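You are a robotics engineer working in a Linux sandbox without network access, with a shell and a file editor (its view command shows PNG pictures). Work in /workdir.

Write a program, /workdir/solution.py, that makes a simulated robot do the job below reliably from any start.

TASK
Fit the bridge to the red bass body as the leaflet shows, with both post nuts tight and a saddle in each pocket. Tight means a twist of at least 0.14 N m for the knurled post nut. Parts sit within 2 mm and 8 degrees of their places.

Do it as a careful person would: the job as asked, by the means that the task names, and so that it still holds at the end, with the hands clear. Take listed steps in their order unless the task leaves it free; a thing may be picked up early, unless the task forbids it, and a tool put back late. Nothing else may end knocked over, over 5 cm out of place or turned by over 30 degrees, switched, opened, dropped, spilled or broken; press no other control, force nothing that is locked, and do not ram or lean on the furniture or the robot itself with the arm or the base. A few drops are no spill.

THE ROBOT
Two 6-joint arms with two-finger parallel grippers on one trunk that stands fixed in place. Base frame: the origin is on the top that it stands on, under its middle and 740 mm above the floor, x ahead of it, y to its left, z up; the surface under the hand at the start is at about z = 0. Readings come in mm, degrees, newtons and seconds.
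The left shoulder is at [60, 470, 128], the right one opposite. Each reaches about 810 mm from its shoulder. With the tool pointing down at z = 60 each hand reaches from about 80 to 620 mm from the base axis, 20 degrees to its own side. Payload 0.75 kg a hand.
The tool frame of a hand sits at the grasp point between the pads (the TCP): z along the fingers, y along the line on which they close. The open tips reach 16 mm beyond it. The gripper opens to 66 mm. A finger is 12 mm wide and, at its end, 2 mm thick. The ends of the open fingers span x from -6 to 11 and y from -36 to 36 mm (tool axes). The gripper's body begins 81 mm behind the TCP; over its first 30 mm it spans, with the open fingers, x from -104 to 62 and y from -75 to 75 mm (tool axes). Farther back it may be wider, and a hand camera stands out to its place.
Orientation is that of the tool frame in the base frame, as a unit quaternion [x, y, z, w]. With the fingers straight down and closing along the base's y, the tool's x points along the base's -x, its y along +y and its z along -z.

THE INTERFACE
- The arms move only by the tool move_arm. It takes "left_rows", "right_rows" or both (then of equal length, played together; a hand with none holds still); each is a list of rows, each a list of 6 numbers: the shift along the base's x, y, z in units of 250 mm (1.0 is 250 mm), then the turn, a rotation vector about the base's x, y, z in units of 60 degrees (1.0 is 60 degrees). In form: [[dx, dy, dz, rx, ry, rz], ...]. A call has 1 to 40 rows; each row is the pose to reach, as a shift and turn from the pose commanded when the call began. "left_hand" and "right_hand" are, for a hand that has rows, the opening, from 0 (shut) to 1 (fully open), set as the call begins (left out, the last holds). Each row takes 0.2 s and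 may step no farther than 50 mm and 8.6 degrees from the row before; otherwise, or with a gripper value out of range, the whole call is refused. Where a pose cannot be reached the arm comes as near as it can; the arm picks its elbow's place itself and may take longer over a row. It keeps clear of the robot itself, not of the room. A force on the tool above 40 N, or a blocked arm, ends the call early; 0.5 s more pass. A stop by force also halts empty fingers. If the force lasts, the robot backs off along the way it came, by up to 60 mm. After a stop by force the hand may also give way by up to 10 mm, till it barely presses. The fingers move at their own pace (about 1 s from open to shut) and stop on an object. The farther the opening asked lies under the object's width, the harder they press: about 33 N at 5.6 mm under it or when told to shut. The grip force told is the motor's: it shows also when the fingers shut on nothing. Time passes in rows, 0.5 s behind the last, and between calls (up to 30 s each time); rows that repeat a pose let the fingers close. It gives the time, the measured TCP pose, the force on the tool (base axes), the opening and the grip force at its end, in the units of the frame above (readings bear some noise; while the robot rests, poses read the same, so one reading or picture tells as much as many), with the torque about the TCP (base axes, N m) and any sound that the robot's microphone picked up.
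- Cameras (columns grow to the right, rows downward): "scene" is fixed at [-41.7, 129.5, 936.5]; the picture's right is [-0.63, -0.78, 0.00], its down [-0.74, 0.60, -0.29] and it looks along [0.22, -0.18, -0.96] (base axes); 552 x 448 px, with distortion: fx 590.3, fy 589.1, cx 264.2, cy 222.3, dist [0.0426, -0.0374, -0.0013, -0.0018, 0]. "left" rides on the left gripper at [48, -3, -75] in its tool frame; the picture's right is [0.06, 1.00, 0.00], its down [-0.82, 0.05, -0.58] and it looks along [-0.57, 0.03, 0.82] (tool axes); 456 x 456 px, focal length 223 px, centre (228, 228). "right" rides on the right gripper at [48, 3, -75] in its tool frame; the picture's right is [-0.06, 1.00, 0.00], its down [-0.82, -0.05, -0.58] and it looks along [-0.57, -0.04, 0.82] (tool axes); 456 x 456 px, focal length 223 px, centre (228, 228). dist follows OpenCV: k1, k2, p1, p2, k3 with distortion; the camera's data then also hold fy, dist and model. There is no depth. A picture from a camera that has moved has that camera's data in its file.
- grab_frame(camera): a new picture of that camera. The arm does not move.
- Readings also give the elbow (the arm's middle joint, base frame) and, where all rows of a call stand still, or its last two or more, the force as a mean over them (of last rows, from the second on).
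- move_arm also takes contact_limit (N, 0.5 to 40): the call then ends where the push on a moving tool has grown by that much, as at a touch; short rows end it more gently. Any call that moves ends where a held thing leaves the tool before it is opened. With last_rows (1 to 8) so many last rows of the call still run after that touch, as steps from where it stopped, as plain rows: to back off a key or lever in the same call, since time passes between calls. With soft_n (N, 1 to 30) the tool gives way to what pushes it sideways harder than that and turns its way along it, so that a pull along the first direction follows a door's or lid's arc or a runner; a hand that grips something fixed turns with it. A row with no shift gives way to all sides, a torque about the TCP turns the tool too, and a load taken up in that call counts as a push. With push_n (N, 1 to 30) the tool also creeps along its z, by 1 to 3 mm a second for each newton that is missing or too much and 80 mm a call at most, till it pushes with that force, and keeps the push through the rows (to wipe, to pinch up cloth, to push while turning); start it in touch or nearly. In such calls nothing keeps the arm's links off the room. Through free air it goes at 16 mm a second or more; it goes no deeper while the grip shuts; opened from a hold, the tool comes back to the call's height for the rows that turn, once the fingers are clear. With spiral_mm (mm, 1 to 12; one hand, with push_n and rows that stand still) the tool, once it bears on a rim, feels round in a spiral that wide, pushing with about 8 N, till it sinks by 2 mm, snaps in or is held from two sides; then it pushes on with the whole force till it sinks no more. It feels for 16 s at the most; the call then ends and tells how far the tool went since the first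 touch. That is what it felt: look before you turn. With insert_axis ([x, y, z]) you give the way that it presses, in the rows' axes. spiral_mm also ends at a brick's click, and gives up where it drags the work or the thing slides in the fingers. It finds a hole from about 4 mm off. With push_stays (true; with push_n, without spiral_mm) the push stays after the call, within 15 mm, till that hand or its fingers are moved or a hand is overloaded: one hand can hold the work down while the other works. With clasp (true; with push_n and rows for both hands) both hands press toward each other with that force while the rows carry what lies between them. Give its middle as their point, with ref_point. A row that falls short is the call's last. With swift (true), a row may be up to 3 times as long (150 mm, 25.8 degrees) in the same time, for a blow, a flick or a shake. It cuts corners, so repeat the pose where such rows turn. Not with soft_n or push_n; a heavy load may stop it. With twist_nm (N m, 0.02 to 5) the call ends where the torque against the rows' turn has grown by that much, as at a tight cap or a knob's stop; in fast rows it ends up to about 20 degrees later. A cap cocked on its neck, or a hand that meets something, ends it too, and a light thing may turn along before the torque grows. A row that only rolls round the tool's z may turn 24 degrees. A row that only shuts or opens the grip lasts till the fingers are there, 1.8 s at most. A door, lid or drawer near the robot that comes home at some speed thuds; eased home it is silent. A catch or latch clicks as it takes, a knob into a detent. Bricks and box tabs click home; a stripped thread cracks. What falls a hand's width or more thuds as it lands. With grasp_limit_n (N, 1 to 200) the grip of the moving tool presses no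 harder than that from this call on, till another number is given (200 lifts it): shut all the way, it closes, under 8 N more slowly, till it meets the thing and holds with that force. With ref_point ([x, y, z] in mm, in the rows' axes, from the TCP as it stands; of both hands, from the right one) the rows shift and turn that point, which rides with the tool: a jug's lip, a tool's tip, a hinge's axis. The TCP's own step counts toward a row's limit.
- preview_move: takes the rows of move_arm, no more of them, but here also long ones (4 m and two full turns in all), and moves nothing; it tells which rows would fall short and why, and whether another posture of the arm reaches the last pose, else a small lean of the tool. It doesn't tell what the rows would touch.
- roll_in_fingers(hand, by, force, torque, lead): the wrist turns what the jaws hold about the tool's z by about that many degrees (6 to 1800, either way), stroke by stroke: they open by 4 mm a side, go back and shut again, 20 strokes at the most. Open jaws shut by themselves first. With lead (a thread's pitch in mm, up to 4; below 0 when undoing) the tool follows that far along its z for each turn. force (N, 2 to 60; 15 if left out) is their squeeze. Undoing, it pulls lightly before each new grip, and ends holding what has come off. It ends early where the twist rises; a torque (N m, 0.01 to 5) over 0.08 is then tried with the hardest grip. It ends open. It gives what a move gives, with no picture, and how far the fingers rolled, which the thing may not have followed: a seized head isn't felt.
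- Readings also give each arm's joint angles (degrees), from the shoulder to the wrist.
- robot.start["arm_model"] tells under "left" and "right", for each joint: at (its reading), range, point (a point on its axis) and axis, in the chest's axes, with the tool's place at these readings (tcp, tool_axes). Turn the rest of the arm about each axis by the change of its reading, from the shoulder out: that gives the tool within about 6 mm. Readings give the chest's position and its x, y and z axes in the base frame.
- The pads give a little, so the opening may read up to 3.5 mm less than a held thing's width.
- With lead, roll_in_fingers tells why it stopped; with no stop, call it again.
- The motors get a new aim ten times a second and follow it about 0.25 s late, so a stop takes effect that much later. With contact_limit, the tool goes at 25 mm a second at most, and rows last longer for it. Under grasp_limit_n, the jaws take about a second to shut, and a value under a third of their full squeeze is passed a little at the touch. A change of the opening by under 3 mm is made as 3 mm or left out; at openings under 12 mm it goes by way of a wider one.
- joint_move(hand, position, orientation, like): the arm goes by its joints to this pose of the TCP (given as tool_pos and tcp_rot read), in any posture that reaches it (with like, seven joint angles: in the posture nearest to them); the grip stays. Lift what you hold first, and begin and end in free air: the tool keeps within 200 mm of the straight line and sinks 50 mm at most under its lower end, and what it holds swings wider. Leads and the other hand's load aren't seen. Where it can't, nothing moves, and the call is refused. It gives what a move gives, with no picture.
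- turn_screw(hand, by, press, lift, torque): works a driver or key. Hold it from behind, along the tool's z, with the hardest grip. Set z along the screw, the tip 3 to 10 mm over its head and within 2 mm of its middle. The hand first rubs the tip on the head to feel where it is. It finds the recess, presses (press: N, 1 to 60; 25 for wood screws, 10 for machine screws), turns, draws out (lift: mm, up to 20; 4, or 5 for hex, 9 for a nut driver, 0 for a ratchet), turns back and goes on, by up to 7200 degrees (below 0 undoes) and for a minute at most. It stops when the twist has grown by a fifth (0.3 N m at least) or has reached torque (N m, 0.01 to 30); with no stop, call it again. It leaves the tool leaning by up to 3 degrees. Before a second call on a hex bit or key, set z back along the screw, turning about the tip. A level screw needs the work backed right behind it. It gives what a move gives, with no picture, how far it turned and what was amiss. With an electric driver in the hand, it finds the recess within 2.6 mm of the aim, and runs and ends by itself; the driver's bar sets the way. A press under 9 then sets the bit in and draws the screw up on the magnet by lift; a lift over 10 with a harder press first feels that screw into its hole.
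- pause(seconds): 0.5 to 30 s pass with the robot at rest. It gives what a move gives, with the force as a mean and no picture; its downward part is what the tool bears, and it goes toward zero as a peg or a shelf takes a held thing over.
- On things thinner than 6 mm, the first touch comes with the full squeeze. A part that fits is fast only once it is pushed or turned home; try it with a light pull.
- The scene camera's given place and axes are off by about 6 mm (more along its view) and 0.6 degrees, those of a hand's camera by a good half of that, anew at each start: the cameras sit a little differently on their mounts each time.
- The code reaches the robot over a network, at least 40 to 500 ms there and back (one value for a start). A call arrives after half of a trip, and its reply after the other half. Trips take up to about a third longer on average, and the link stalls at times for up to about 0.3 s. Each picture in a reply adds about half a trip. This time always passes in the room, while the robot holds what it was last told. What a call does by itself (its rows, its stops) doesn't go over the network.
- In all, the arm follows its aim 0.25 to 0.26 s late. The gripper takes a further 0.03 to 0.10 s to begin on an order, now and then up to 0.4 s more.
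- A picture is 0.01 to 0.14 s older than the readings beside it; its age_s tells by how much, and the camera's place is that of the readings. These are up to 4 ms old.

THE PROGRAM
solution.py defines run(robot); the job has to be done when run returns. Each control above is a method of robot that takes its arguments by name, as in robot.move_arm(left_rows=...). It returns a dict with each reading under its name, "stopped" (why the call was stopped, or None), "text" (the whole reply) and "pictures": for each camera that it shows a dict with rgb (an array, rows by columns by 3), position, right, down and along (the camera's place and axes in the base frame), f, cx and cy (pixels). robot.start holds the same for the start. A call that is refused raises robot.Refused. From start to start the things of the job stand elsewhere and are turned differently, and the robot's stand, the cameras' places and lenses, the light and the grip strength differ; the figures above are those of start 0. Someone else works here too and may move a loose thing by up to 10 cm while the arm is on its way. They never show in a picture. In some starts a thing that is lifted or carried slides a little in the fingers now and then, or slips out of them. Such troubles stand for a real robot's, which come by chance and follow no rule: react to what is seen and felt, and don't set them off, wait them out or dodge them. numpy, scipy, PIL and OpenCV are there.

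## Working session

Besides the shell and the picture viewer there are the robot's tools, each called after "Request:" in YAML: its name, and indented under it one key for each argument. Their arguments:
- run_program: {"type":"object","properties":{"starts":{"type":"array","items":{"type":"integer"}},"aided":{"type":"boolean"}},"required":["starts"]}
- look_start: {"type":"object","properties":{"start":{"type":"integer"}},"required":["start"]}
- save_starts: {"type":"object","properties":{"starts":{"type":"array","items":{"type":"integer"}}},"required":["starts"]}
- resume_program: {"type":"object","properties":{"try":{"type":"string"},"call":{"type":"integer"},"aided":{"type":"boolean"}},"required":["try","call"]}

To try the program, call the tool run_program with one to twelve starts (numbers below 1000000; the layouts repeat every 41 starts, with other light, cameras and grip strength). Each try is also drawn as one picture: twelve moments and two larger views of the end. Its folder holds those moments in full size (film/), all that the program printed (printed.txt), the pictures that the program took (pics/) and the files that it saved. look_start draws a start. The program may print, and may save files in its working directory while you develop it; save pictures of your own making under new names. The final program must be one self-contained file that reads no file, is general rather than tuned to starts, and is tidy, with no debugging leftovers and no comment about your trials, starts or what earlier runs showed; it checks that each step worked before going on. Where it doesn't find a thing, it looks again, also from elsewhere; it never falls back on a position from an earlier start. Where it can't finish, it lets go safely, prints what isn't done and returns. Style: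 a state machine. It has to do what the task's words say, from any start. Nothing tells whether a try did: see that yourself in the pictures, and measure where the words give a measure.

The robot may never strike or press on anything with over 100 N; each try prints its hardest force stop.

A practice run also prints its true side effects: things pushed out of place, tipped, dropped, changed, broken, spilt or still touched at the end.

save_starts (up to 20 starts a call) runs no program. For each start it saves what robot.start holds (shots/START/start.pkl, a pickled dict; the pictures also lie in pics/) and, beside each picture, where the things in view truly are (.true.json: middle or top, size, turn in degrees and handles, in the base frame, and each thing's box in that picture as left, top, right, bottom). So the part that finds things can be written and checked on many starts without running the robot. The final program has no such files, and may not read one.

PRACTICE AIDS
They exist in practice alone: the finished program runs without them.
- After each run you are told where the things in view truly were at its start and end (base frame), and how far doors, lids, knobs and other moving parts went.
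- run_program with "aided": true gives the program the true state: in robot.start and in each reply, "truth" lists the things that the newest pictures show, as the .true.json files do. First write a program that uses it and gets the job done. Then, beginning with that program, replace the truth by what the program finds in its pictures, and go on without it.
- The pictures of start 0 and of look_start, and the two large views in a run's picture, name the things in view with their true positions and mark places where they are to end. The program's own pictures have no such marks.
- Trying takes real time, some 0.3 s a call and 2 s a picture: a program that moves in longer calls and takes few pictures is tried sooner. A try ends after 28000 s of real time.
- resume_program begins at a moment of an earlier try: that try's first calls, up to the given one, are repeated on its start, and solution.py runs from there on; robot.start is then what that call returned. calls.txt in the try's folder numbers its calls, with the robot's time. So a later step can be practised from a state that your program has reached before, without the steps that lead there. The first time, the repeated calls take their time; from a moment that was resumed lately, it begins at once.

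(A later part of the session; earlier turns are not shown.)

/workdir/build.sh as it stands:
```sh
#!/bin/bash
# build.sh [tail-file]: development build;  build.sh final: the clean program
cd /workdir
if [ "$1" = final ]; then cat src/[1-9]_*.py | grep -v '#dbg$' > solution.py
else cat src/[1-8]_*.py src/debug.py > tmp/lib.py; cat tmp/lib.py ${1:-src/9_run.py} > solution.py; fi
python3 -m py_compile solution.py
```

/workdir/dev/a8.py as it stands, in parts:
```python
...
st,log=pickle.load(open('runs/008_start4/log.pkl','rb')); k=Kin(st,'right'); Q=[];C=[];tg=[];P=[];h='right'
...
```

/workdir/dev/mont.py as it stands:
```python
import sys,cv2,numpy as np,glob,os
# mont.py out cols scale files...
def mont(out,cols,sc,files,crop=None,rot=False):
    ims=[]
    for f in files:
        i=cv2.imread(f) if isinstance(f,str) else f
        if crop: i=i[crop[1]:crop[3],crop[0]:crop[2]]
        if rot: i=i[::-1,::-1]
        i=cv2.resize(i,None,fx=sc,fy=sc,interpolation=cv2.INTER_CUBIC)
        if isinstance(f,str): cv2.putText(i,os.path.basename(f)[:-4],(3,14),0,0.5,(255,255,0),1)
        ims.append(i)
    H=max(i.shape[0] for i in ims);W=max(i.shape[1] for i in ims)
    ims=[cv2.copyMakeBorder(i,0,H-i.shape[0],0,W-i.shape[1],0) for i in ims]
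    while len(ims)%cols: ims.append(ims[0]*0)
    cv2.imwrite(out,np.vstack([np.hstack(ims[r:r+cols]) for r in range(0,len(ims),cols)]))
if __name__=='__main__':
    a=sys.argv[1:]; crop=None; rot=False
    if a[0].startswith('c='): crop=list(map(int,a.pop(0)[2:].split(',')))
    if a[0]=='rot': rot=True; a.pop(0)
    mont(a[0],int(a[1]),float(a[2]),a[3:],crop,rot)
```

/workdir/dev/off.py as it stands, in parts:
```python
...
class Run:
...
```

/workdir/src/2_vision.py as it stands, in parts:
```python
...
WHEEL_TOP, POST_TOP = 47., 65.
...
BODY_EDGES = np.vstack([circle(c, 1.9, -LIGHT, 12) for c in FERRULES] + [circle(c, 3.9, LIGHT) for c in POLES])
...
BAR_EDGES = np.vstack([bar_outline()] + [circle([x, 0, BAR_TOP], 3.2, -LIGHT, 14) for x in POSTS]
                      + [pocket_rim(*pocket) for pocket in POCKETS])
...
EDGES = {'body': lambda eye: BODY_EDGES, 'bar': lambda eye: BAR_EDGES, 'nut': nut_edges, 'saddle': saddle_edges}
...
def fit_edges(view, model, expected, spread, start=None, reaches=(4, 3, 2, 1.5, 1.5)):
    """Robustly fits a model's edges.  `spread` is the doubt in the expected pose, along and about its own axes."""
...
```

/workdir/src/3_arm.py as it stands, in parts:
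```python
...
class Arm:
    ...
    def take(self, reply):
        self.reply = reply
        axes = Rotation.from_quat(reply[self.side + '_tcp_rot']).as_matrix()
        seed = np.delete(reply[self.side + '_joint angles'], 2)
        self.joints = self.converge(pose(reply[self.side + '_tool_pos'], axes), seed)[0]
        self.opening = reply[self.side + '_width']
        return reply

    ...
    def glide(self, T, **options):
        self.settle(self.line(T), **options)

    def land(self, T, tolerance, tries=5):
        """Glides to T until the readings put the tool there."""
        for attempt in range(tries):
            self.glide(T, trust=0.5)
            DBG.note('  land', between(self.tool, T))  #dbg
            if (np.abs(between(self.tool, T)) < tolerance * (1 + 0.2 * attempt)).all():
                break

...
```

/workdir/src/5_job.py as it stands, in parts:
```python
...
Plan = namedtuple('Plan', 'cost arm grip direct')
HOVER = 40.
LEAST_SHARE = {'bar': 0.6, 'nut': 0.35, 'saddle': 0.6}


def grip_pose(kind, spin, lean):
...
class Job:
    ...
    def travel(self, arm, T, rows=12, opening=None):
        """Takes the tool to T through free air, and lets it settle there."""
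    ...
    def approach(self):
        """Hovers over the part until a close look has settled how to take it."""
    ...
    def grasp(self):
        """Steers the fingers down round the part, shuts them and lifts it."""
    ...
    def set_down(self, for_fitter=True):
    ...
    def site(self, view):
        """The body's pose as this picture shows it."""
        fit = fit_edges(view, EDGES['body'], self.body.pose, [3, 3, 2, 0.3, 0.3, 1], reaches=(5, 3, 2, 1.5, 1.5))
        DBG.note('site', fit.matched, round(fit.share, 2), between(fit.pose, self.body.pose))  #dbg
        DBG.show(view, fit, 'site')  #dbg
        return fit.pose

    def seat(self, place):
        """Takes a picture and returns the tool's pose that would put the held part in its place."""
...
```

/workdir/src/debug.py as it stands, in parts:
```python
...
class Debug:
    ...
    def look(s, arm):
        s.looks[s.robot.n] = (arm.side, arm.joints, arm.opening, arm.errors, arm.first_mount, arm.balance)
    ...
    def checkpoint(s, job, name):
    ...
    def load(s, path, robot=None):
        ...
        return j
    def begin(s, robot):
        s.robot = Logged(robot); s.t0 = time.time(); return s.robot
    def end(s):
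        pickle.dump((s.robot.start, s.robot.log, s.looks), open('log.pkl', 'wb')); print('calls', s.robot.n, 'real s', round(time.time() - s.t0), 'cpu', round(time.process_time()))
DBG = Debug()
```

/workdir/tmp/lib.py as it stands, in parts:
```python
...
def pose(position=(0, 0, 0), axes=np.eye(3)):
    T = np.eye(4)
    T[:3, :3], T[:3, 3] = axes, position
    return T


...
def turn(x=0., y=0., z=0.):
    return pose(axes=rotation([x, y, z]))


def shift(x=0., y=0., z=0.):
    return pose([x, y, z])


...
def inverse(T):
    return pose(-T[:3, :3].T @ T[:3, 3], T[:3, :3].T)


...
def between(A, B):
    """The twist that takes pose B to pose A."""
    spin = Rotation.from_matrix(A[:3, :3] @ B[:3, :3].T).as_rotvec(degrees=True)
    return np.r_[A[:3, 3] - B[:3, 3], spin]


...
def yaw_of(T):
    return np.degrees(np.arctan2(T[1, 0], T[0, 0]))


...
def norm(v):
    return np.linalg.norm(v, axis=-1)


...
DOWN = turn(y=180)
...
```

Request:
run_program:
  starts: [0,4]
  aided: true

```text
start 0: the program ran to its end; ended at 296 s after 87 calls; force stops 0; side effects: none; picture: runs/012_start0/film.png
truly, at the start (base frame, mm): bridge bar middle [339.0, 71.0, 5.0], turned -96.0 degrees; brass saddle middle [142.0, 81.0, 8.0], turned -114.0 degrees; brass saddle middle [181.0, 101.0, 8.0], turned 51.0 degrees; brass saddle middle [113.0, 44.0, 8.0], turned -169.0 degrees; brass saddle middle [344.0, 23.0, 8.0], turned -37.0 degrees; knurled post nut middle [368.0, 154.0, 5.0], turned -127.0 degrees; knurled post nut middle [253.0, 157.0, 5.0], turned 169.0 degrees; red bass body middle [283.0, -224.0, 32.0], turned -90.0 degrees; wound coil middle [328.0, 260.0, 6.0], turned -93.0 degrees; pole piece middle [201.0, 209.0, 19.0], turned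 90.0 degrees; wound coil middle [268.0, 260.0, 6.0], turned -88.0 degrees; bridge leaflet middle [542.0, -80.0, 133.0], turned -90.0 degrees; pole piece middle [201.0, 243.0, 19.0], turned 90.0 degrees; pole piece middle [165.0, 209.0, 19.0], turned 90.0 degrees; pole piece middle [201.0, 277.0, 19.0], turned 90.0 degrees; pole piece middle [165.0, 243.0, 19.0], turned 90.0 degrees
truly, at the end (base frame, mm): bridge bar middle [283.0, -89.0, 52.0], turned -90.0 degrees; brass saddle middle [142.0, 81.0, 8.0], turned -114.0 degrees; brass saddle middle [181.0, 101.0, 8.0], turned 51.0 degrees; brass saddle middle [113.0, 44.0, 8.0], turned -169.0 degrees; brass saddle middle [344.0, 23.0, 8.0], turned -37.0 degrees; knurled post nut middle [368.0, 154.0, 5.0], turned -127.0 degrees; knurled post nut middle [253.0, 157.0, 5.0], turned 169.0 degrees; red bass body middle [283.0, -224.0, 32.0], turned -90.0 degrees; bridge leaflet middle [542.0, -80.0, 133.0], turned -90.0 degrees; pickup leaflet middle [542.0, 450.0, 133.0], turned -90.0 degrees; pole piece middle [201.0, 311.0, 19.0], turned 90.0 degrees; wound coil middle [328.0, 260.0, 6.0], turned -93.0 degrees; wound coil middle [268.0, 260.0, 6.0], turned -88.0 degrees; pole piece middle [201.0, 277.0, 19.0], turned 90.0 degrees; pole piece middle [201.0, 209.0, 19.0], turned 90.0 degrees; pole piece middle [165.0, 311.0, 19.0], turned 90.0 degrees
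3 -0.71 -0.36 -0.4  -0.02  0.01]
#61 measure bar 237 0.96 [ 220.04   58.11    0.78    0.04    0.05 -150.  ]
#61 grasp off [-0.55  0.43 -0.4  -0.36 -0.18 -0.06]
#64 in hand 221 0.96 change [ 0.52 -0.19 -0.34 -0.6  -0.33 -0.08] at [ 2.91 -0.07 18.17] width 27.8
#66 in hand 183 0.79 change [-0.03 -0.04  0.04  0.27 -0.12 -0.03] at [ 2.89 -0.11 18.21] width 27.8
#66 site 110 0.98 [-0.32 -0.03  0.07  0.08  0.01  0.02]
#66 part from place [ 1.35 -0.31 39.51 -0.38 -0.62 -0.24]
#67   land [ 0.92  1.08  4.42  0.65 -0.4   0.24]
#68   land [-0.14  0.67  3.95  0.19 -0.2   0.11]
#69   land [-0.08  0.26 -0.56  0.19 -0.08 -0.09]
#70 in hand 204 0.88 change [ 0.01 -0.02 -0.02  0.14  0.    0.  ] at [ 2.9  -0.13 18.18] width 27.8
#70 site 84 1.0 [-0.18 -0.27  0.05 -0.06 -0.01 -0.06]
#70 part from place [-0.19  0.43 20.98  0.18 -0.06 -0.01]
#71   land [-0.97 -0.97 -0.02 -0.18  0.27 -0.02]
#72   land [ 0.79  0.7   1.19  0.31 -0.28 -0.13]
#73   land [ 0.13 -0.94 -0.29 -0.17  0.04 -0.13]
#74   land [-0.91  0.55  0.25  0.17  0.17 -0.13]
#75   land [ 0.29 -0.32 -1.01  0.07 -0.06  0.11]
#76 in hand 203 0.88 change [ 0.   -0.01  0.01  0.08 -0.02 -0.  ] at [ 2.9  -0.15 18.2 ] width 27.8
#76 site 84 1.0 [-0.18 -0.09  0.06 -0.04 -0.02  0.01]
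#76 part from place [ 0.32 -0.49 20.47 -0.03 -0.06  0.03]
z 14 landing [-0.45 -0.08  1.26 -0.02  0.06  0.07] [-2.1, -2.8, -2.4]
#78 in hand 206 0.89 change [-0.01  0.01 -0.03 -0.03  0.08 -0.  ] at [ 2.88 -0.14 18.17] width 27.8
#78 site 83 0.99 [-0.38 -0.27  0.01 -0.06 -0.01  0.04]
#78 part from place [-0.27  0.08 15.34  0.02  0.13  0.04]
z 8 landing [ 0.08  0.47  1.69  0.12 -0.27  0.01] [-1.0, -0.1, -0.8]
#80 in hand 207 0.9 change [ 0.01  0.    0.   -0.06 -0.01  0.01] at [ 2.9  -0.14 18.17] width 27.8
#80 site 77 0.95 [-0.39  0.05 -0.1  -0.09 -0.06  0.01]
#80 part from place [ 0.41  0.34  9.86  0.26 -0.15  0.  ]
z 3 landing [ 0.02 -0.15  1.97  0.11 -0.01  0.27] [-1.3, -2.8, -1.9]
#82 in hand 199 0.86 change [-0.02 -0.01 -0.02  0.09 -0.19 -0.02] at [ 2.88 -0.14 18.15] width 27.8
#82 site 73 0.96 [-0.32 -0.19 -0.09 -0.1  -0.02  0.12]
#82 part from place [ 0.18 -0.08  5.16  0.17 -0.13  0.17]
z 0 landing [ 0.18  0.47  0.18  0.   -0.01  0.07] [-3.1, -4.8, -3.6]
#84 in hand 196 0.85 change [ 0.02  0.    0.02 -0.01  0.12  0.02] at [ 2.9  -0.14 18.17] width 27.8
#84 site 67 0.93 [-0.26  0.02 -0.07 -0.07 -0.02  0.03]
#84 part from place [ 0.25  0.34  0.33  0.04 -0.02  0.03]
#87 site 105 1.0 [-0.06 -0.05 -0.08  0.07  0.09  0.01]
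calls 87 real s 223 cpu 25

start 4: the program ran to its end; ended at 310 s after 86 calls; force stops 0; side effects: none; picture: runs/012_start4/film.png
truly, at the start (base frame, mm): bridge bar middle [360.0, 64.0, 5.0], turned -91.0 degrees; brass saddle middle [386.0, 16.0, 8.0], turned 92.0 degrees; brass saddle middle [303.0, 107.0, 8.0], turned 45.0 degrees; brass saddle middle [121.0, 156.0, 8.0], turned 85.0 degrees; brass saddle middle [373.0, 160.0, 8.0], turned -76.0 degrees; knurled post nut middle [252.0, 131.0, 5.0], turned -58.0 degrees; knurled post nut middle [359.0, 114.0, 5.0], turned 101.0 degrees; wound coil middle [328.0, 260.0, 6.0], turned -93.0 degrees; wound coil middle [268.0, 260.0, 6.0], turned -88.0 degrees; bridge leaflet middle [545.0, -59.0, 133.0], turned -90.0 degrees; pole piece middle [201.0, 243.0, 19.0], turned 90.0 degrees; pole piece middle [201.0, 277.0, 19.0], turned 90.0 degrees; pole piece middle [201.0, 209.0, 19.0], turned 90.0 degrees; red bass body middle [283.0, -224.0, 32.0], turned -90.0 degrees; pole piece middle [201.0, 311.0, 19.0], turned 90.0 degrees; pole piece middle [165.0, 243.0, 19.0], turned 90.0 degrees
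truly, at the end (base frame, mm): bridge bar middle [283.0, -90.0, 52.0], turned -90.0 degrees; brass saddle middle [386.0, 16.0, 8.0], turned 92.0 degrees; brass saddle middle [303.0, 107.0, 8.0], turned 45.0 degrees; brass saddle middle [121.0, 156.0, 8.0], turned 85.0 degrees; brass saddle middle [373.0, 160.0, 8.0], turned -76.0 degrees; knurled post nut middle [252.0, 131.0, 5.0], turned -58.0 degrees; knurled post nut middle [359.0, 114.0, 5.0], turned 101.0 degrees; red bass body middle [283.0, -224.0, 32.0], turned -90.0 degrees; bridge leaflet middle [545.0, -59.0, 133.0], turned -90.0 degrees; pickup leaflet middle [542.0, 450.0, 133.0], turned -90.0 degrees; pole piece middle [201.0, 311.0, 19.0], turned 90.0 degrees; wound coil middle [328.0, 260.0, 6.0], turned -93.0 degrees; pole piece middle [201.0, 277.0, 19.0], turned 90.0 degrees; wound coil middle [268.0, 260.0, 6.0], turned -88.0 degrees; pole piece middle [201.0, 209.0, 19.0], turned 90.0 degrees; pole piece middle [165.0, 311.0, 19.0], turned 90.0 degrees
land [ 0.05 -0.34 -0.52 -0.16  0.03  0.06]
#60 measure bar 222 0.93 [ 221.76   58.14   -1.23    0.35    0.16 -179.85]
#60 grasp off [-0.02  0.09 -0.53 -0.16 -0.03  0.07]
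#63 in hand 207 0.93 change [-0.05 -0.07  0.07 -0.34 -0.66  0.03] at [ 2.92 -0.01 18.44] width 27.9
#65 in hand 193 0.87 change [ 0.02  0.03  0.01 -0.19 -0.17 -0.03] at [ 2.94  0.02 18.45] width 27.9
#65 site 90 1.0 [ 0.08 -1.54 -0.15 -0.08 -0.07 -0.02]
#65 part from place [ 0.3   1.74 37.11  0.25  0.26  0.01]
#66   land [ 0.82  0.24  5.13  0.6  -0.65  0.02]
#67   land [ 0.53  0.53  3.5   0.37 -0.19 -0.22]
#68   land [ 0.23  0.44  2.19  0.37 -0.19  0.01]
#69   land [-0.57  0.64  1.18  0.25  0.04  0.01]
#70 in hand 198 0.89 change [ 0.01 -0.02 -0.05  0.06  0.06  0.02] at [ 2.96 -0.   18.41] width 27.9
#70 site 83 0.99 [ 0.45 -1.33 -0.22 -0.07 -0.09 -0.02]
#70 part from place [-0.96  0.49 22.79  0.18  0.11  0.  ]
#71   land [ 0.1  -0.95 -0.53 -0.16 -0.    0.01]
#72   land [-1.13  0.15 -0.94 -0.28  0.11  0.12]
#73   land [ 1.09  0.55 -0.21  0.18 -0.12 -0.11]
#74   land [-0.5  -0.75 -1.24 -0.16  0.11  0.01]
#75 in hand 201 0.9 change [ 0.01 -0.01  0.01  0.04  0.    0.01] at [ 2.96 -0.01 18.41] width 27.9
#75 site 83 0.99 [ 0.44 -1.03 -0.44 -0.09 -0.07 -0.08]
#75 part from place [-0.55 -1.14 20.48 -0.17  0.1   0.04]
z 14 landing [-0.2  -0.65  1.27 -0.06  0.1   0.05] [-2.6, -3.3, -3.9]
#77 in hand 200 0.9 change [-0.02 -0.01 -0.01  0.05 -0.16 -0.01] at [ 2.94 -0.02 18.4 ] width 27.9
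#77 site 82 0.98 [ 0.79 -1.14 -0.27 -0.12 -0.12 -0.05]
#77 part from place [-0.52 -0.59 15.12 -0.08 -0.01  0.03]
z 8 landing [ 0.49  0.48  1.58  0.06 -0.13 -0.07] [0.0, 0.2, -1.2]
#79 in hand 201 0.9 change [ 0.05  0.   -0.01 -0.02  0.18  0.03] at [ 2.99 -0.02 18.39] width 27.9
#79 site 79 0.99 [ 0.93 -1.02 -0.51 -0.13 -0.13 -0.15]
#79 part from place [ 0.07  0.46  9.66  0.07 -0.05 -0.01]
z 3 landing [ 0.21  0.4   2.16  0.06 -0.01  0.05] [2.9, 3.7, 0.6]
#81 in hand 191 0.86 change [ 0.02 -0.   -0.09  0.06 -0.16 -0.01] at [ 3.01 -0.02 18.3 ] width 27.9
#81 site 75 0.97 [ 0.51 -1.2  -0.43 -0.19 -0.04  0.  ]
#81 part from place [ 0.07  0.5   5.27  0.07 -0.19 -0.03]
z 0 landing [-0.08  0.42  1.35  0.06 -0.01  0.05] [1.1, 1.0, -2.5]
#83 in hand 189 0.85 change [-0.01  0.01  0.01 -0.03  0.    0.  ] at [ 3.   -0.01 18.31] width 27.9
#83 site 66 0.92 [ 0.53 -1.12 -0.09 -0.16 -0.13 -0.02]
#83 part from place [-0.16  0.47  1.1   0.08 -0.1  -0.01]
#86 site 89 1.0 [ 0.54 -0.93 -0.42  0.03 -0.06 -0.04]
calls 86 real s 227 cpu 24
```

```bash
cd /workdir && ls runs/012_start0/ck && python3 dev/mont.py tmp/a.png 3 1 runs/012_start0/dbg/076_held.png runs/012_start0/dbg/076_site.png runs/012_start0/dbg/087_site.png && grep -v land runs/012_start0/printed.txt | sed -n 18,45p | cut -c1-160
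```

```text
031_survey.pkl
064_bar.pkl
076_over.pkl
087_baron.pkl
right errors [ 1.07  0.06  0.13 -2.82  0.34  4.06 -0.04  0.94 -0.11 -0.01  0.02  0.   -0.2   0.22  0.02]
body [279.91 -89.53   0.1 ] parts [('saddle', 341, 24, 0), ('saddle', 178, 101, 0), ('saddle', 110, 44, 0), ('nut', 365, 154, 0), ('nut', 250, 157, 0), ('saddle
chi [('rbo', 0.7), ('rbo', 1.0), ('lbo', 1.1), ('lbo', 0.9), ('lbo', 1.4), ('rbo', 0.5), ('rbo', 0.8), ('rbo', 0.8)]
#31 plan bar left 8.4 False [338.82  71.54  18.9    0.     0.    -5.57]
#34 measure bar 244 0.98 [335.51  72.32   0.72  -0.41  -0.1  174.15]
#34 plan bar left 8.4 False [338.49  72.02  18.9    0.     0.    -5.85]
#36 measure bar 243 0.98 [335.59  72.08   0.87  -0.59  -0.06 174.16]
#39 measure bar 229 0.95 [335.58  72.23   0.98  -0.54  -0.18 174.19]
#39 grasp off [ 0.86  0.65 -0.41 -0.05  0.02 -0.06]
#42 in hand 190 0.84 change [-0.49 -0.11 -0.   -0.17 -1.07 -0.15] at [ 3.37 -0.09 18.48] width 27.8
#42 spot 1.5 [ 220.   60.    0.   -0.   -0. -150.]
#44 in hand 217 0.96 change [-0.    0.    0.04  0.04  0.08 -0.01] at [ 3.37 -0.09 18.52] width 27.8
#48 plan bar right 0.4 True [222.6  61.5  18.9   0.    0.   30. ]
#51 measure bar 242 0.98 [ 220.4    58.19    0.86    0.03    0.08 -150.06]
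#51 plan bar right 0.2 True [223.    59.69  18.9    0.     0.    29.94]
#53 measure bar 240 0.97 [ 220.26   57.88    0.64    0.06    0.24 -149.99]
#59 measure bar 241 0.97 [ 220.11   58.18    0.74   -0.08    0.18 -150.07]
#59 grasp off [ 1.16 -0.01  0.97  0.28  0.07 -0.12]
#61 measure bar 237 0.96 [ 220.04   58.11    0.78    0.04    0.05 -150.  ]
#61 grasp off [-0.55  0.43 -0.4  -0.36 -0.18 -0.06]
#64 in hand 221 0.96 change [ 0.52 -0.19 -0.34 -0.6  -0.33 -0.08] at [ 2.91 -0.07 18.17] width 27.8
#66 in hand 183 0.79 change [-0.03 -0.04  0.04  0.27 -0.12 -0.03] at [ 2.89 -0.11 18.21] width 27.8
#66 site 110 0.98 [-0.32 -0.03  0.07  0.08  0.01  0.02]
#66 part from place [ 1.35 -0.31 39.51 -0.38 -0.62 -0.24]
#70 in hand 204 0.88 change [ 0.01 -0.02 -0.02  0.14  0.    0.  ] at [ 2.9  -0.13 18.18] width 27.8
#70 site 84 1.0 [-0.18 -0.27  0.05 -0.06 -0.01 -0.06]
#70 part from place [-0.19  0.43 20.98  0.18 -0.06 -0.01]
#76 in hand 203 0.88 change [ 0.   -0.01  0.01  0.08 -0.02 -0.  ] at [ 2.9  -0.15 18.2 ] width 27.8
```

View /workdir/tmp/a.png

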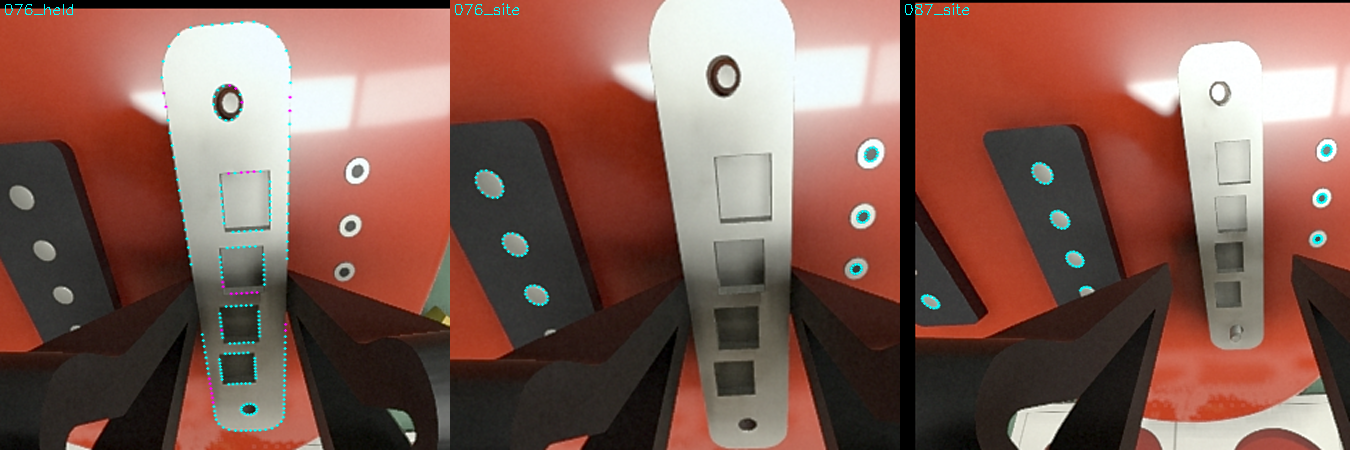

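```bash
cd /workdir && python3 - <<'E'
p='src/5_job.py'; s=open(p).read()
s=s.replace('''        fit = fit_edges(view, EDGES['body'], self.body.pose, [3, 3, 2, 0.3, 0.3, 1], reaches=(5, 3, 2, 1.5, 1.5))''','''        edges = SITE_EDGES[self.part.kind]
        fit = fit_edges(view, lambda eye: edges, self.body.pose, [3, 3, 2, 0.3, 0.3, 1], reaches=(5, 3, 2, 1.5, 1.5))''')
s=s.replace("HOVER = 40.\n","HOVER = 40.\nFITTED_BAR = BAR_EDGES + np.eye(12)[2] * WHEEL_TOP\nSITE_EDGES = {'bar': BODY_EDGES, 'nut': np.vstack([BODY_EDGES, FITTED_BAR[::2]]), 'saddle': FITTED_BAR}\n")
open(p,'w').write(s)
p='src/debug.py'; s=open(p).read()
s=s.replace("    def begin(s, robot):","""    def resume(s, run, call, robot):
        import glob
        robot.n = call
        return s.load(glob.glob('/workdir/runs/%s/ck/%03d_*.pkl' % (run, call))[0], robot)
    def begin(s, robot):""")
open(p,'w').write(s)
E
cat > dev/common.py <<'E'
def fetch(job, kind):
    job.part = min([p for p in job.parts if p.kind == kind], key=lambda p: norm(p.pose[:2, 3] - [200, -100]))
    while True:
        job.approach(); job.grasp()
        if job.plan.direct: return
        job.set_down()
E
cat dev/common.py - > dev/x3.py <<'E'
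def run(robot):
    robot = DBG.begin(robot)
    try:
        job = DBG.resume('012_start0', 87, robot); arm = job.right; job.parts.remove(job.part)
        print(arm.limits)
        fetch(job, 'nut'); DBG.checkpoint(job, 'nut')
        print(job.held)
        place = shift(x=50, z=57) @ turn(z=yaw_of(DOWN @ job.held))
        job.travel(arm, shift(z=22) @ job.body.pose @ place @ inverse(job.held))
        T = job.seat(place)
        arm.land(shift(z=11) @ T, np.array([.5, .5, 1, .3, .3, .3]), 3); T = job.seat(place)
        DBG.checkpoint(job, 'over')
        arm.glide(shift(z=4) @ T, trust=0); print('landing', DBG.last_landing, arm.reply['right_wrist_force']); job.seat(place)
        DBG.checkpoint(job, 'on')
        for by in (360, 720):
            q0 = arm.joints
            arm.take(robot.roll_in_fingers(hand='right', by=by, lead=1.0, force=15, torque=0.06)); print(arm.joints - q0, between(arm.tool, T), arm.opening)
            v = arm.look(); job.site(v)
    finally:
        DBG.end()
E
./build.sh dev/x3.py
```

```text
(no output)
```

Request:
resume_program:
  try: "012_start0"
  call: 87
  aided: true

```text
start 0: the program ran to its end; ended at 581 s after 42 calls; force stops 0; side effects: none; picture: runs/013_start0/film.png
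truly, at the start (base frame, mm): bridge bar middle [339.0, 71.0, 5.0], turned -96.0 degrees; brass saddle middle [142.0, 81.0, 8.0], turned -114.0 degrees; brass saddle middle [181.0, 101.0, 8.0], turned 51.0 degrees; brass saddle middle [113.0, 44.0, 8.0], turned -169.0 degrees; brass saddle middle [344.0, 23.0, 8.0], turned -37.0 degrees; knurled post nut middle [368.0, 154.0, 5.0], turned -127.0 degrees; knurled post nut middle [253.0, 157.0, 5.0], turned 169.0 degrees; red bass body middle [283.0, -224.0, 32.0], turned -90.0 degrees; wound coil middle [328.0, 260.0, 6.0], turned -93.0 degrees; pole piece middle [201.0, 209.0, 19.0], turned 90.0 degrees; wound coil middle [268.0, 260.0, 6.0], turned -88.0 degrees; bridge leaflet middle [542.0, -80.0, 133.0], turned -90.0 degrees; pole piece middle [201.0, 243.0, 19.0], turned 90.0 degrees; pole piece middle [165.0, 209.0, 19.0], turned 90.0 degrees; pole piece middle [201.0, 277.0, 19.0], turned 90.0 degrees; pole piece middle [165.0, 243.0, 19.0], turned 90.0 degrees
truly, at the end (base frame, mm): bridge bar middle [281.0, -89.0, 52.0], turned -90.0 degrees; brass saddle middle [142.0, 81.0, 8.0], turned -114.0 degrees; brass saddle middle [181.0, 101.0, 8.0], turned 51.0 degrees; brass saddle middle [113.0, 44.0, 8.0], turned -169.0 degrees; brass saddle middle [344.0, 23.0, 8.0], turned -37.0 degrees; knurled post nut middle [368.0, 154.0, 5.0], turned -127.0 degrees; knurled post nut middle [332.0, -89.0, 66.0], turned 0.0 degrees; red bass body middle [282.0, -224.0, 32.0], turned -90.0 degrees; bridge leaflet middle [542.0, -80.0, 133.0], turned -90.0 degrees; pickup leaflet middle [542.0, 450.0, 133.0], turned -90.0 degrees; pole piece middle [201.0, 311.0, 19.0], turned 90.0 degrees; wound coil middle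 [328.0, 260.0, 6.0], turned -93.0 degrees; wound coil middle [268.0, 260.0, 6.0], turned -88.0 degrees; pole piece middle [201.0, 277.0, 19.0], turned 90.0 degrees; pole piece middle [165.0, 311.0, 19.0], turned 90.0 degrees; pole piece middle [201.0, 209.0, 19.0], turned 90.0 degrees
ge [ 0.47 -0.11  0.29 -0.18  0.13 -0.  ] at [ 0.18 -0.08 19.89] width 16.6
#100 spot 1.0 [220.  60.   0.   0.   0.   0.]
#102 in hand 38 0.81 change [-0.02 -0.01 -0.04 -0.09 -0.25  0.  ] at [ 0.17 -0.09 19.85] width 16.6
#106 plan nut right 0.0 True [220.5  60.   18.9   0.    0.    0. ]
#109 measure nut 56 0.85 [218.84  58.64  -1.18  -0.04  -0.05  -0.  ]
#109 plan nut right 0.1 True [219.34  58.64  18.9    0.     0.     0.  ]
#111 measure nut 49 0.74 [218.54  58.38  -0.15  -0.02   0.     0.  ]
#112   land [ 0.38  1.66  2.28  0.55 -0.09  0.1 ]
#113   land [ 0.64 -0.24  0.92 -0.15 -0.01  0.08]
#114 measure nut 45 0.68 [218.82  58.56  -0.33   0.     0.03   0.  ]
#114 grasp off [ 0.35  0.42  1.09 -0.15  0.01  0.08]
#117 in hand 37 0.77 change [-0.07 -0.22  0.43 -0.08  0.01  0.  ] at [ 0.78 -0.17 20.42] width 16.6
[[-1.   -0.   -0.    0.78]
 [ 0.    1.   -0.   -0.17]
 [ 0.   -0.   -1.   20.42]
 [ 0.    0.    0.    1.  ]]
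#119 in hand 40 0.85 change [-0.05 -0.09  0.17  0.    0.35 -0.  ] at [ 0.74 -0.26 20.59] width 16.6
#119 site 149 0.88 [-0.24 -0.33 -0.25 -0.47  0.03  0.01]
#119 part from place [ 0.94 -0.41 23.58  0.2   0.44  0.01]
#120   land [-0.38  0.48  2.92  0.49 -0.12 -0.23]
#121   land [ 0.13  0.19  2.55  0.37 -0.23  0.  ]
#122   land [-0.46  0.28  1.16  0.14 -0.13  0.12]
#123 in hand 40 0.85 change [-0.    0.04  0.01 -0.25 -0.14  0.  ] at [ 0.74 -0.22 20.6 ] width 16.6
#123 site 140 0.88 [-0.23 -0.1   0.   -0.38  0.01  0.03]
#123 part from place [-0.4   0.21 11.88  0.3  -0.25  0.1 ]
landing [ 0.94  0.22  1.68  0.3  -0.12 -0.09] [3.6, 2.8, 2.7]
#125 in hand 32 0.7 change [ 1.13  0.03  0.12 -0.02  1.4  -0.01] at [ 1.86 -0.18 20.72] width 16.6
#125 site 128 0.85 [-1.45  0.33  0.17 -0.22 -0.04  0.34]
#125 part from place [ 1.12 -0.17  5.34  0.15  1.32 -0.4 ]
   #126 roll_in_fingers {'hand': 'right', 'by': 360, 'lead': 1.0, 'force': 15, 'torque': 0.06} stopped: the twist at the wrist rose to the torque asked for | fingers rolled: 105.0 strokes: 4 stopped: the twist at the wrist rose to the torque asked for
[ 0.08  0.29  0.73  0.76 -0.81 57.06] [ -2.35   1.05  -0.33   0.38  -0.04 -57.31] 66.0
#127 site 109 0.7 [-1.78  0.25  0.27 -0.09  0.2   0.38]
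   #128 roll_in_fingers {'hand': 'right', 'by': 720, 'lead': 1.0, 'force': 15, 'torque': 0.06} stopped: None | fingers rolled: 433.0 strokes: 8
[ 0.05  0.2   0.16 -0.57 -0.08 38.63] [ -1.6   -0.41  -2.73   0.04  -1.19 -95.69] 28.2
#129 site 168 0.78 [-1.49  0.97  0.02  0.19  0.3   0.26]
calls 129 real s 195 cpu 14
```

```bash
cd /workdir && ls runs/013_start0/ck && python3 dev/mont.py tmp/a.png 4 0.8 runs/013_start0/dbg/123_held.png runs/013_start0/dbg/123_site.png runs/013_start0/dbg/125_site.png runs/013_start0/dbg/129_site.png && tail -5 runs/013_start0/calls.txt | cut -c1-200; python3 - <<'E'
import pickle
s,l,k=pickle.load(open('/workdir/runs/013_start0/log.pkl','rb'))
print(l[-2][2].keys()); print(l[-2][2]['text'][-900:]); print([t for t in l[-1][2].get('truth',[]) if 'nut' in str(t)])
E
head -1 runs/013_start0/printed.txt; sed -n 1,7p runs/013_start0/printed.txt
```

```text
117_nut.pkl
123_over.pkl
125_on.pkl
125 434.5 s grab_frame
126 515.0 s roll_in_fingers
127 515.1 s grab_frame
128 580.7 s roll_in_fingers
129 580.7 s grab_frame
dict_keys(['stopped', 'text', 'clock', 'left_tool_pos', 'left_tcp_rot', 'left_wrist_force', 'left_mean force', 'left_wrist_torque', 'left_width', 'left_gripper_force', 'left_joint angles', 'left_elbow', 'right_tool_pos', 'right_tcp_rot', 'right_wrist_force', 'right_mean force', 'right_wrist_torque', 'right_width', 'right_gripper_force', 'right_joint angles', 'right_elbow', 'chest position', 'chest axes', 'fingers rolled', 'strokes', 'truth'])
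clock: 580.7
left_tool_pos: [325.2, 395.0, 289.1]
left_tcp_rot: [-0.003, 1.0, -0.017, 0.01]
left_wrist_force: [0.0, 0.3, 0.4]
left_mean force: [-0.08, -0.01, 0.02]
left_wrist_torque: [0.0, 0.01, 0.0]
left_width: 29.6
left_gripper_force: 0.0
left_joint angles: [14.6, -15.8, 0.0, 95.1, 1.6, 99.2, 15.2]
left_elbow: [36.0, 476.0, 433.0]
right_tool_pos: [329.5, -88.0, 76.2]
right_tcp_rot: [0.728, 0.685, -0.006, -0.019]
right_wrist_force: [-5.1, -6.8, -1.4]
right_mean force: [-4.96, -6.62, -1.55]
right_wrist_torque: [0.22, -0.08, 0.0]
right_width: 28.2
right_gripper_force: 0.1
right_joint angles: [53.8, 25.8, 0.0, 82.9, 2.4, 71.5, 146.4]
right_elbow: [169.0, -321.1, 372.1]
chest position: [0.1, -0.2, 128.1]
chest axes: [[1.0, 0.0, 0.0], [0.0, 1.0, 0.0], [0.0, 0.0, 1.0]]
fingers rolled: 433.0
strokes: 8
[{'name': 'knurled post nut', 'centre': [368.0, 154.0, 5.0], 'size': [18.0, 18.0, 9.0], 'yaw': -127.0, 'tilt': 0, 'foot_top_z': [0.0, 9.0]}, {'name': 'knurled post nut', 'centre': [332.0, -89.0, 66.0], 'size': [18.0, 18.0, 9.0], 'yaw': 0.0, 'tilt': 0, 'foot_top_z': [62.0, 71.0]}]
[[-175.  175.]
[[-175.  175.]
 [-104.   70.]
 [   2.  178.]
 [-175.  175.]
 [-105.  126.]
 [-175.  175.]]
#87 plan nut left 8.1 False [250.41 156.84  18.9    0.     0.     0.  ]
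```

View /workdir/tmp/a.png

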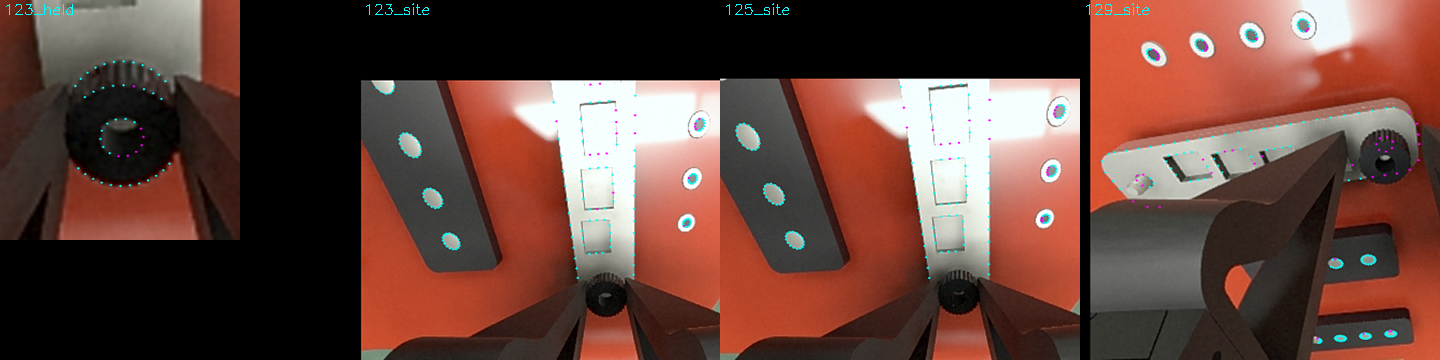

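```bash
cd /workdir && python3 - <<'E'
import pickle
s,l,k=pickle.load(open('/workdir/runs/013_start0/log.pkl','rb'))
for i,x in enumerate(l[-12:]):
    print(87+len(l)-11+i, x[0], [(t['centre'],t['yaw'],t['tilt'],t['foot_top_z']) for t in x[2].get('truth',[]) if ('nut' in t['name'] and t['centre'][1]<0) or 'bar' in t['name']], x[2].get('right_wrist_torque'),x[2].get('right_tool_pos'))
print([t for t in l[-1][2]['truth'] if 'body' in t['name'] or 'bar' in t['name']])
E
```

```text
118 move_arm [([283.0, -89.0, 52.0], -90.0, 0, [47.0, 57.0]), ([333.0, -90.0, 87.0], 167.0, 1, [82.0, 91.0])] [0.17, -0.05, -0.02] [332.0, -88.2, 102.3]
119 grab_frame [([283.0, -89.0, 52.0], -90.0, 0, [47.0, 57.0]), ([333.0, -90.0, 87.0], 167.0, 1, [82.0, 91.0])] None None
120 move_arm [([283.0, -89.0, 52.0], -90.0, 0, [47.0, 57.0]), ([332.0, -89.0, 77.0], 167.0, 1, [72.0, 82.0])] [0.2, -0.08, -0.02] [330.6, -87.3, 92.6]
121 move_arm [([283.0, -89.0, 52.0], -90.0, 0, [47.0, 57.0]), ([332.0, -89.0, 76.0], 167.0, 1, [72.0, 81.0])] [0.01, 0.03, 0.03] [331.1, -87.6, 92.2]
122 move_arm [([283.0, -89.0, 52.0], -90.0, 0, [47.0, 57.0]), ([332.0, -89.0, 75.0], 167.0, 1, [70.0, 80.0])] [0.01, 0.05, 0.01] [330.5, -87.5, 90.8]
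123 grab_frame [([283.0, -89.0, 52.0], -90.0, 0, [47.0, 57.0]), ([332.0, -89.0, 75.0], 167.0, 1, [70.0, 80.0])] None None
124 move_arm [([282.0, -89.0, 52.0], -89.0, 0, [47.0, 57.0]), ([332.0, -89.0, 69.0], 172.0, 0, [64.0, 73.0])] [-0.17, 0.19, -0.01] [332.0, -87.4, 84.6]
125 grab_frame [([282.0, -89.0, 52.0], -89.0, 0, [47.0, 57.0]), ([332.0, -89.0, 69.0], 172.0, 0, [64.0, 73.0])] None None
126 roll_in_fingers [([281.0, -89.0, 52.0], -90.0, 0, [47.0, 57.0]), ([332.0, -89.0, 67.0], 66.0, 0, [63.0, 72.0])] [-0.11, 0.12, -0.04] [328.8, -86.5, 78.7]
127 grab_frame [([281.0, -89.0, 52.0], -90.0, 0, [47.0, 57.0]), ([332.0, -89.0, 67.0], 66.0, 0, [63.0, 72.0])] None None
128 roll_in_fingers [([281.0, -89.0, 52.0], -90.0, 0, [47.0, 57.0]), ([332.0, -89.0, 66.0], 0.0, 0, [62.0, 71.0])] [0.22, -0.08, 0.0] [329.5, -88.0, 76.2]
129 grab_frame [([281.0, -89.0, 52.0], -90.0, 0, [47.0, 57.0]), ([332.0, -89.0, 66.0], 0.0, 0, [62.0, 71.0])] None None
[{'name': 'bridge bar', 'centre': [281.0, -89.0, 52.0], 'size': [28.0, 126.0, 10.0], 'yaw': -90.0, 'tilt': 0, 'foot_top_z': [47.0, 57.0]}, {'name': 'red bass body', 'centre': [282.0, -224.0, 32.0], 'size': [439.0, 307.0, 65.0], 'yaw': -90.0, 'tilt': 0, 'foot_top_z': [0.0, 65.0]}]
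```

```bash
cd /workdir && ls dev tmp | head -80; for r in 005_start4 006_start4 008_start4 009_start4; do echo == $r; tail -32 runs/$r/solution.py | cut -c1-200 | tail -18; done
```

```text
dev:
a10.py
a2.py
a3.py
a4.py
a5.py
a6.py
a7.py
a8.py
a9.py
base0.py
common.py
e1.py
e2.py
e3.py
e4.py
e5.py
g1.py
g2.py
g3.py
kin.py
mont.py
off.py
plot.py
vis0.py
x1.py
x2.py
x3.py

tmp:
a.png
b.png
barX.pkl
cal.pkl
h.png
lib.py
m0.png
m1.png
q.py
== 005_start4
        b.go('right',[440,-60,230],ry(-10)@DOWN); b.snap('right')
        b.go('right',[400,-60,150],ry(-10)@DOWN); b.snap('right')
        b.go('right',[390,60,140],ry(-15)@DOWN); b.snap('right')
        b.go('right',[283,-100,150],DOWN); b.snap('right')
        b.go('right',[333,-100,100],DOWN); b.snap('right')
        b.go('right',[283,-100,130],rz(-90)@DOWN); b.snap('right')
        b.go('right',[233,-100,100],rz(-90)@DOWN); b.snap('right')
        b.go('right',[233,-200,200],DOWN); b.snap('right')
        b.go('left',[360,64,120],DOWN); b.snap('left')
        b.go('left',[380,64,50],DOWN); b.snap('left')
        b.go('left',[360,64,50],rz(-90)@DOWN); b.snap('left')
        b.go('left',[360,40,40],rz(-90)@DOWN); b.snap('left')
        b.go('left',[303,107,45],DOWN); b.snap('left')
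        b.go('left',[303,107,30],rz(-45)@DOWN); b.snap('left')
        b.go('left',[252,131,30],rz(-45)@DOWN); b.snap('left')
        b.go('left',[252,131,20],rz(-45)@DOWN); b.snap('left')
    finally:
        b.save()
== 006_start4
    def go(s,p,R,**k):
        return s.to(s.k.ik(np.array(p,float),R,s.qc),**k)
def run(robot):
    b=Bot(robot)
    try:
        a=JArm(b,'right')
        a.go([283,-100,150],rz(-90)@DOWN,hold=2)
        q0=a.qc.copy()
        b.call('grab_frame',camera='right')
        for j in range(6):
            amp=[2,2.5,2.5,4,4,4][j]
            seq=np.r_[np.arange(1,7),np.arange(5,-7,-1),np.arange(-5,1)]/6*amp
            for v in seq:
                q=q0.copy(); q[j]+=v
                a.to(q,hold=1,tag=j)
                b.call('grab_frame',camera='right')
    finally:
        b.save()
== 008_start4
def run(robot):
    b=Bot(robot)
    try:
        a=JArm(b,'right'); a.qc=a.k.ik(b.pose('right')[0],DOWN,a.qc)
        a.go([283,-100,120],DOWN,hold=2)
        q0=a.qc.copy()
        for i in range(8): b.call('pause',('p','right',a.qc.copy()),seconds=0.5)
        for i in range(6): a.to(a.qc,tag='z')
        for j in (0,1,2,3,4):
            amp=[.6,1.4,.9,.9,.9][j]
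            seq=np.r_[np.arange(1,11),np.arange(9,-11,-1),np.arange(-9,1)]/10*amp
            for v in seq:
                q=q0.copy(); q[j]+=v
                a.to(q,hold=0,tag=j)
                if abs(abs(v)-amp)<1e-6:
                    for i in range(2): b.call('pause',('p','right',a.qc.copy()),seconds=0.5)
    finally:
        b.save()
== 009_start4
    b=Bot(robot); rng=np.random.default_rng(0)
    try:
        a=JArm(b,'right')
        a.go([283,-100,120],DOWN,hold=2)
        d=np.array([.2,.8,.4,.4,.45,.4])
        for name in 'ABCDEF':
            for i in range(14):
                p=np.array([283,-100,120])+rng.uniform(-2,2,3); q=a.k.ik(p,DOWN,a.qc)
                up=a.k.ik(p+[0,0,14],DOWN,q)
                if name=='A': qs=[up]*3+[up+(q-up)*t for t in(.25,.5,.75,1)]+[q]
                if name=='B': qs=[q+2*d+.6]*3+[q]*2
                if name=='C': qs=[q+d*t for t in(2.4,-2.2,2,-1.8,1.6,-1.4,1.2,-1,.8,-.6,.4,-.2,0)]
                if name=='D': qs=[q+d*t for t in np.repeat((2,-1.7,1.4,-1.2,1,-.85,.7,-.5,.3,0),2)]
                if name=='E': qs=[q+d*t*(-1)**k for k,t in enumerate(np.linspace(2,0,30))]
                if name=='F': qs=[q+2*d+.6]*3+[q+(2*d+.6)*t for t in np.linspace(1,0,10)]+[q]
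                a.path(qs,tag=name)
    finally:
        b.save()
```

```bash
cd /workdir && cat dev/plot.py | head -30; cat dev/a8.py | head -30; python3 - <<'E'
exec(open('dev/off.py').read())
# joint-space landing errors of the dithered moves
r=Run('012_start0'); a=r.job.right
print(r.log[66][1].keys())
E
```

```text
import numpy as np,cv2
def plot(panels,out,cols=2,W=800,H=260):
    ims=[]; col=[(200,0,0),(0,0,220),(0,150,0),(0,140,220),(160,0,160),(120,120,0),(90,90,90)]
    for title,series in panels:
        im=np.full((H,W,3),255,np.uint8); S=[(np.arange(len(s)),np.array(s,float)) if np.ndim(s)==1 else (np.array(s[0],float),np.array(s[1],float)) for s in series]
        xs=np.concatenate([s[0] for s in S]); ys=np.concatenate([s[1] for s in S]); x0,x1,y0,y1=xs.min(),xs.max()+1e-9,ys.min(),ys.max()+1e-9
        f=lambda x,y:(int(45+(x-x0)/(x1-x0)*(W-55)),int(H-18-(y-y0)/(y1-y0)*(H-36)))
        def ticks(a,b):
            st=10**np.floor(np.log10((b-a)/4)); st*=[k for k in(1,2,5,10) if (b-a)/(st*k)<=9][0]; return np.arange(np.ceil(a/st)*st,b,st)
        for y in ticks(y0,y1): cv2.line(im,f(x0,y),f(x1,y),(225,)*3); cv2.putText(im,'%g'%round(y,3),(2,f(x0,y)[1]+4),0,.38,(0,0,0))
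        for x in ticks(x0,x1): cv2.line(im,f(x,y0),f(x,y1),(225,)*3); cv2.putText(im,'%g'%round(x,3),(f(x,y0)[0]-8,H-4),0,.38,(0,0,0))
        for c,(x,y) in zip(col,S):
            p=np.array([f(a,b) for a,b in zip(x,y)]); cv2.polylines(im,[p],False,c,1,cv2.LINE_AA)
            for q in p: cv2.circle(im,tuple(q),2,c,-1)
        cv2.putText(im,str(title),(50,12),0,.45,(0,0,0)); ims.append(im)
    while len(ims)%cols: ims.append(ims[0]*0)
    cv2.imwrite(out,np.vstack([np.hstack(ims[r:r+cols]) for r in range(0,len(ims),cols)]))
for f in('base0','kin','vis0','plot'): exec(open(f'/workdir/dev/{f}.py').read())
st,log=pickle.load(open('runs/008_start4/log.pkl','rb')); k=Kin(st,'right'); Q=[];C=[];tg=[];P=[];h='right'
for name,tag,kw,o in log:
    Tt=pose(Rot.from_quat(o[h+'_tcp_rot']).as_matrix(),o[h+'_tool_pos'])
    Q.append((k.ik(Tt[:3,3],Tt[:3,:3],qof(o,h))+qof(o,h))/2); C.append(tag[2]); tg.append(tag[0]); P.append(Tt[:3,3])
Q=np.array(Q);C=np.array(C);P=np.array(P)
print(P[:16]); print(Q[:16]-C[:16])
pan=[]
for j in range(5):
    idx=[i for i,t in enumerate(tg) if t==j]; s=slice(idx[0]-1,idx[-1]+1)
    pan.append((f'q{j}',[Q[s,j]-C[0,j],C[s,j]-C[0,j]]))
pan.append(('pos',[P[:,i]-P[0,i] for i in range(3)]))
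plot(pan,'tmp/a.png',H=330)
dict_keys(['right_rows'])
```

```bash
cd /workdir && python3 dev/a8.py >/dev/null
```

```text
(no output)
```

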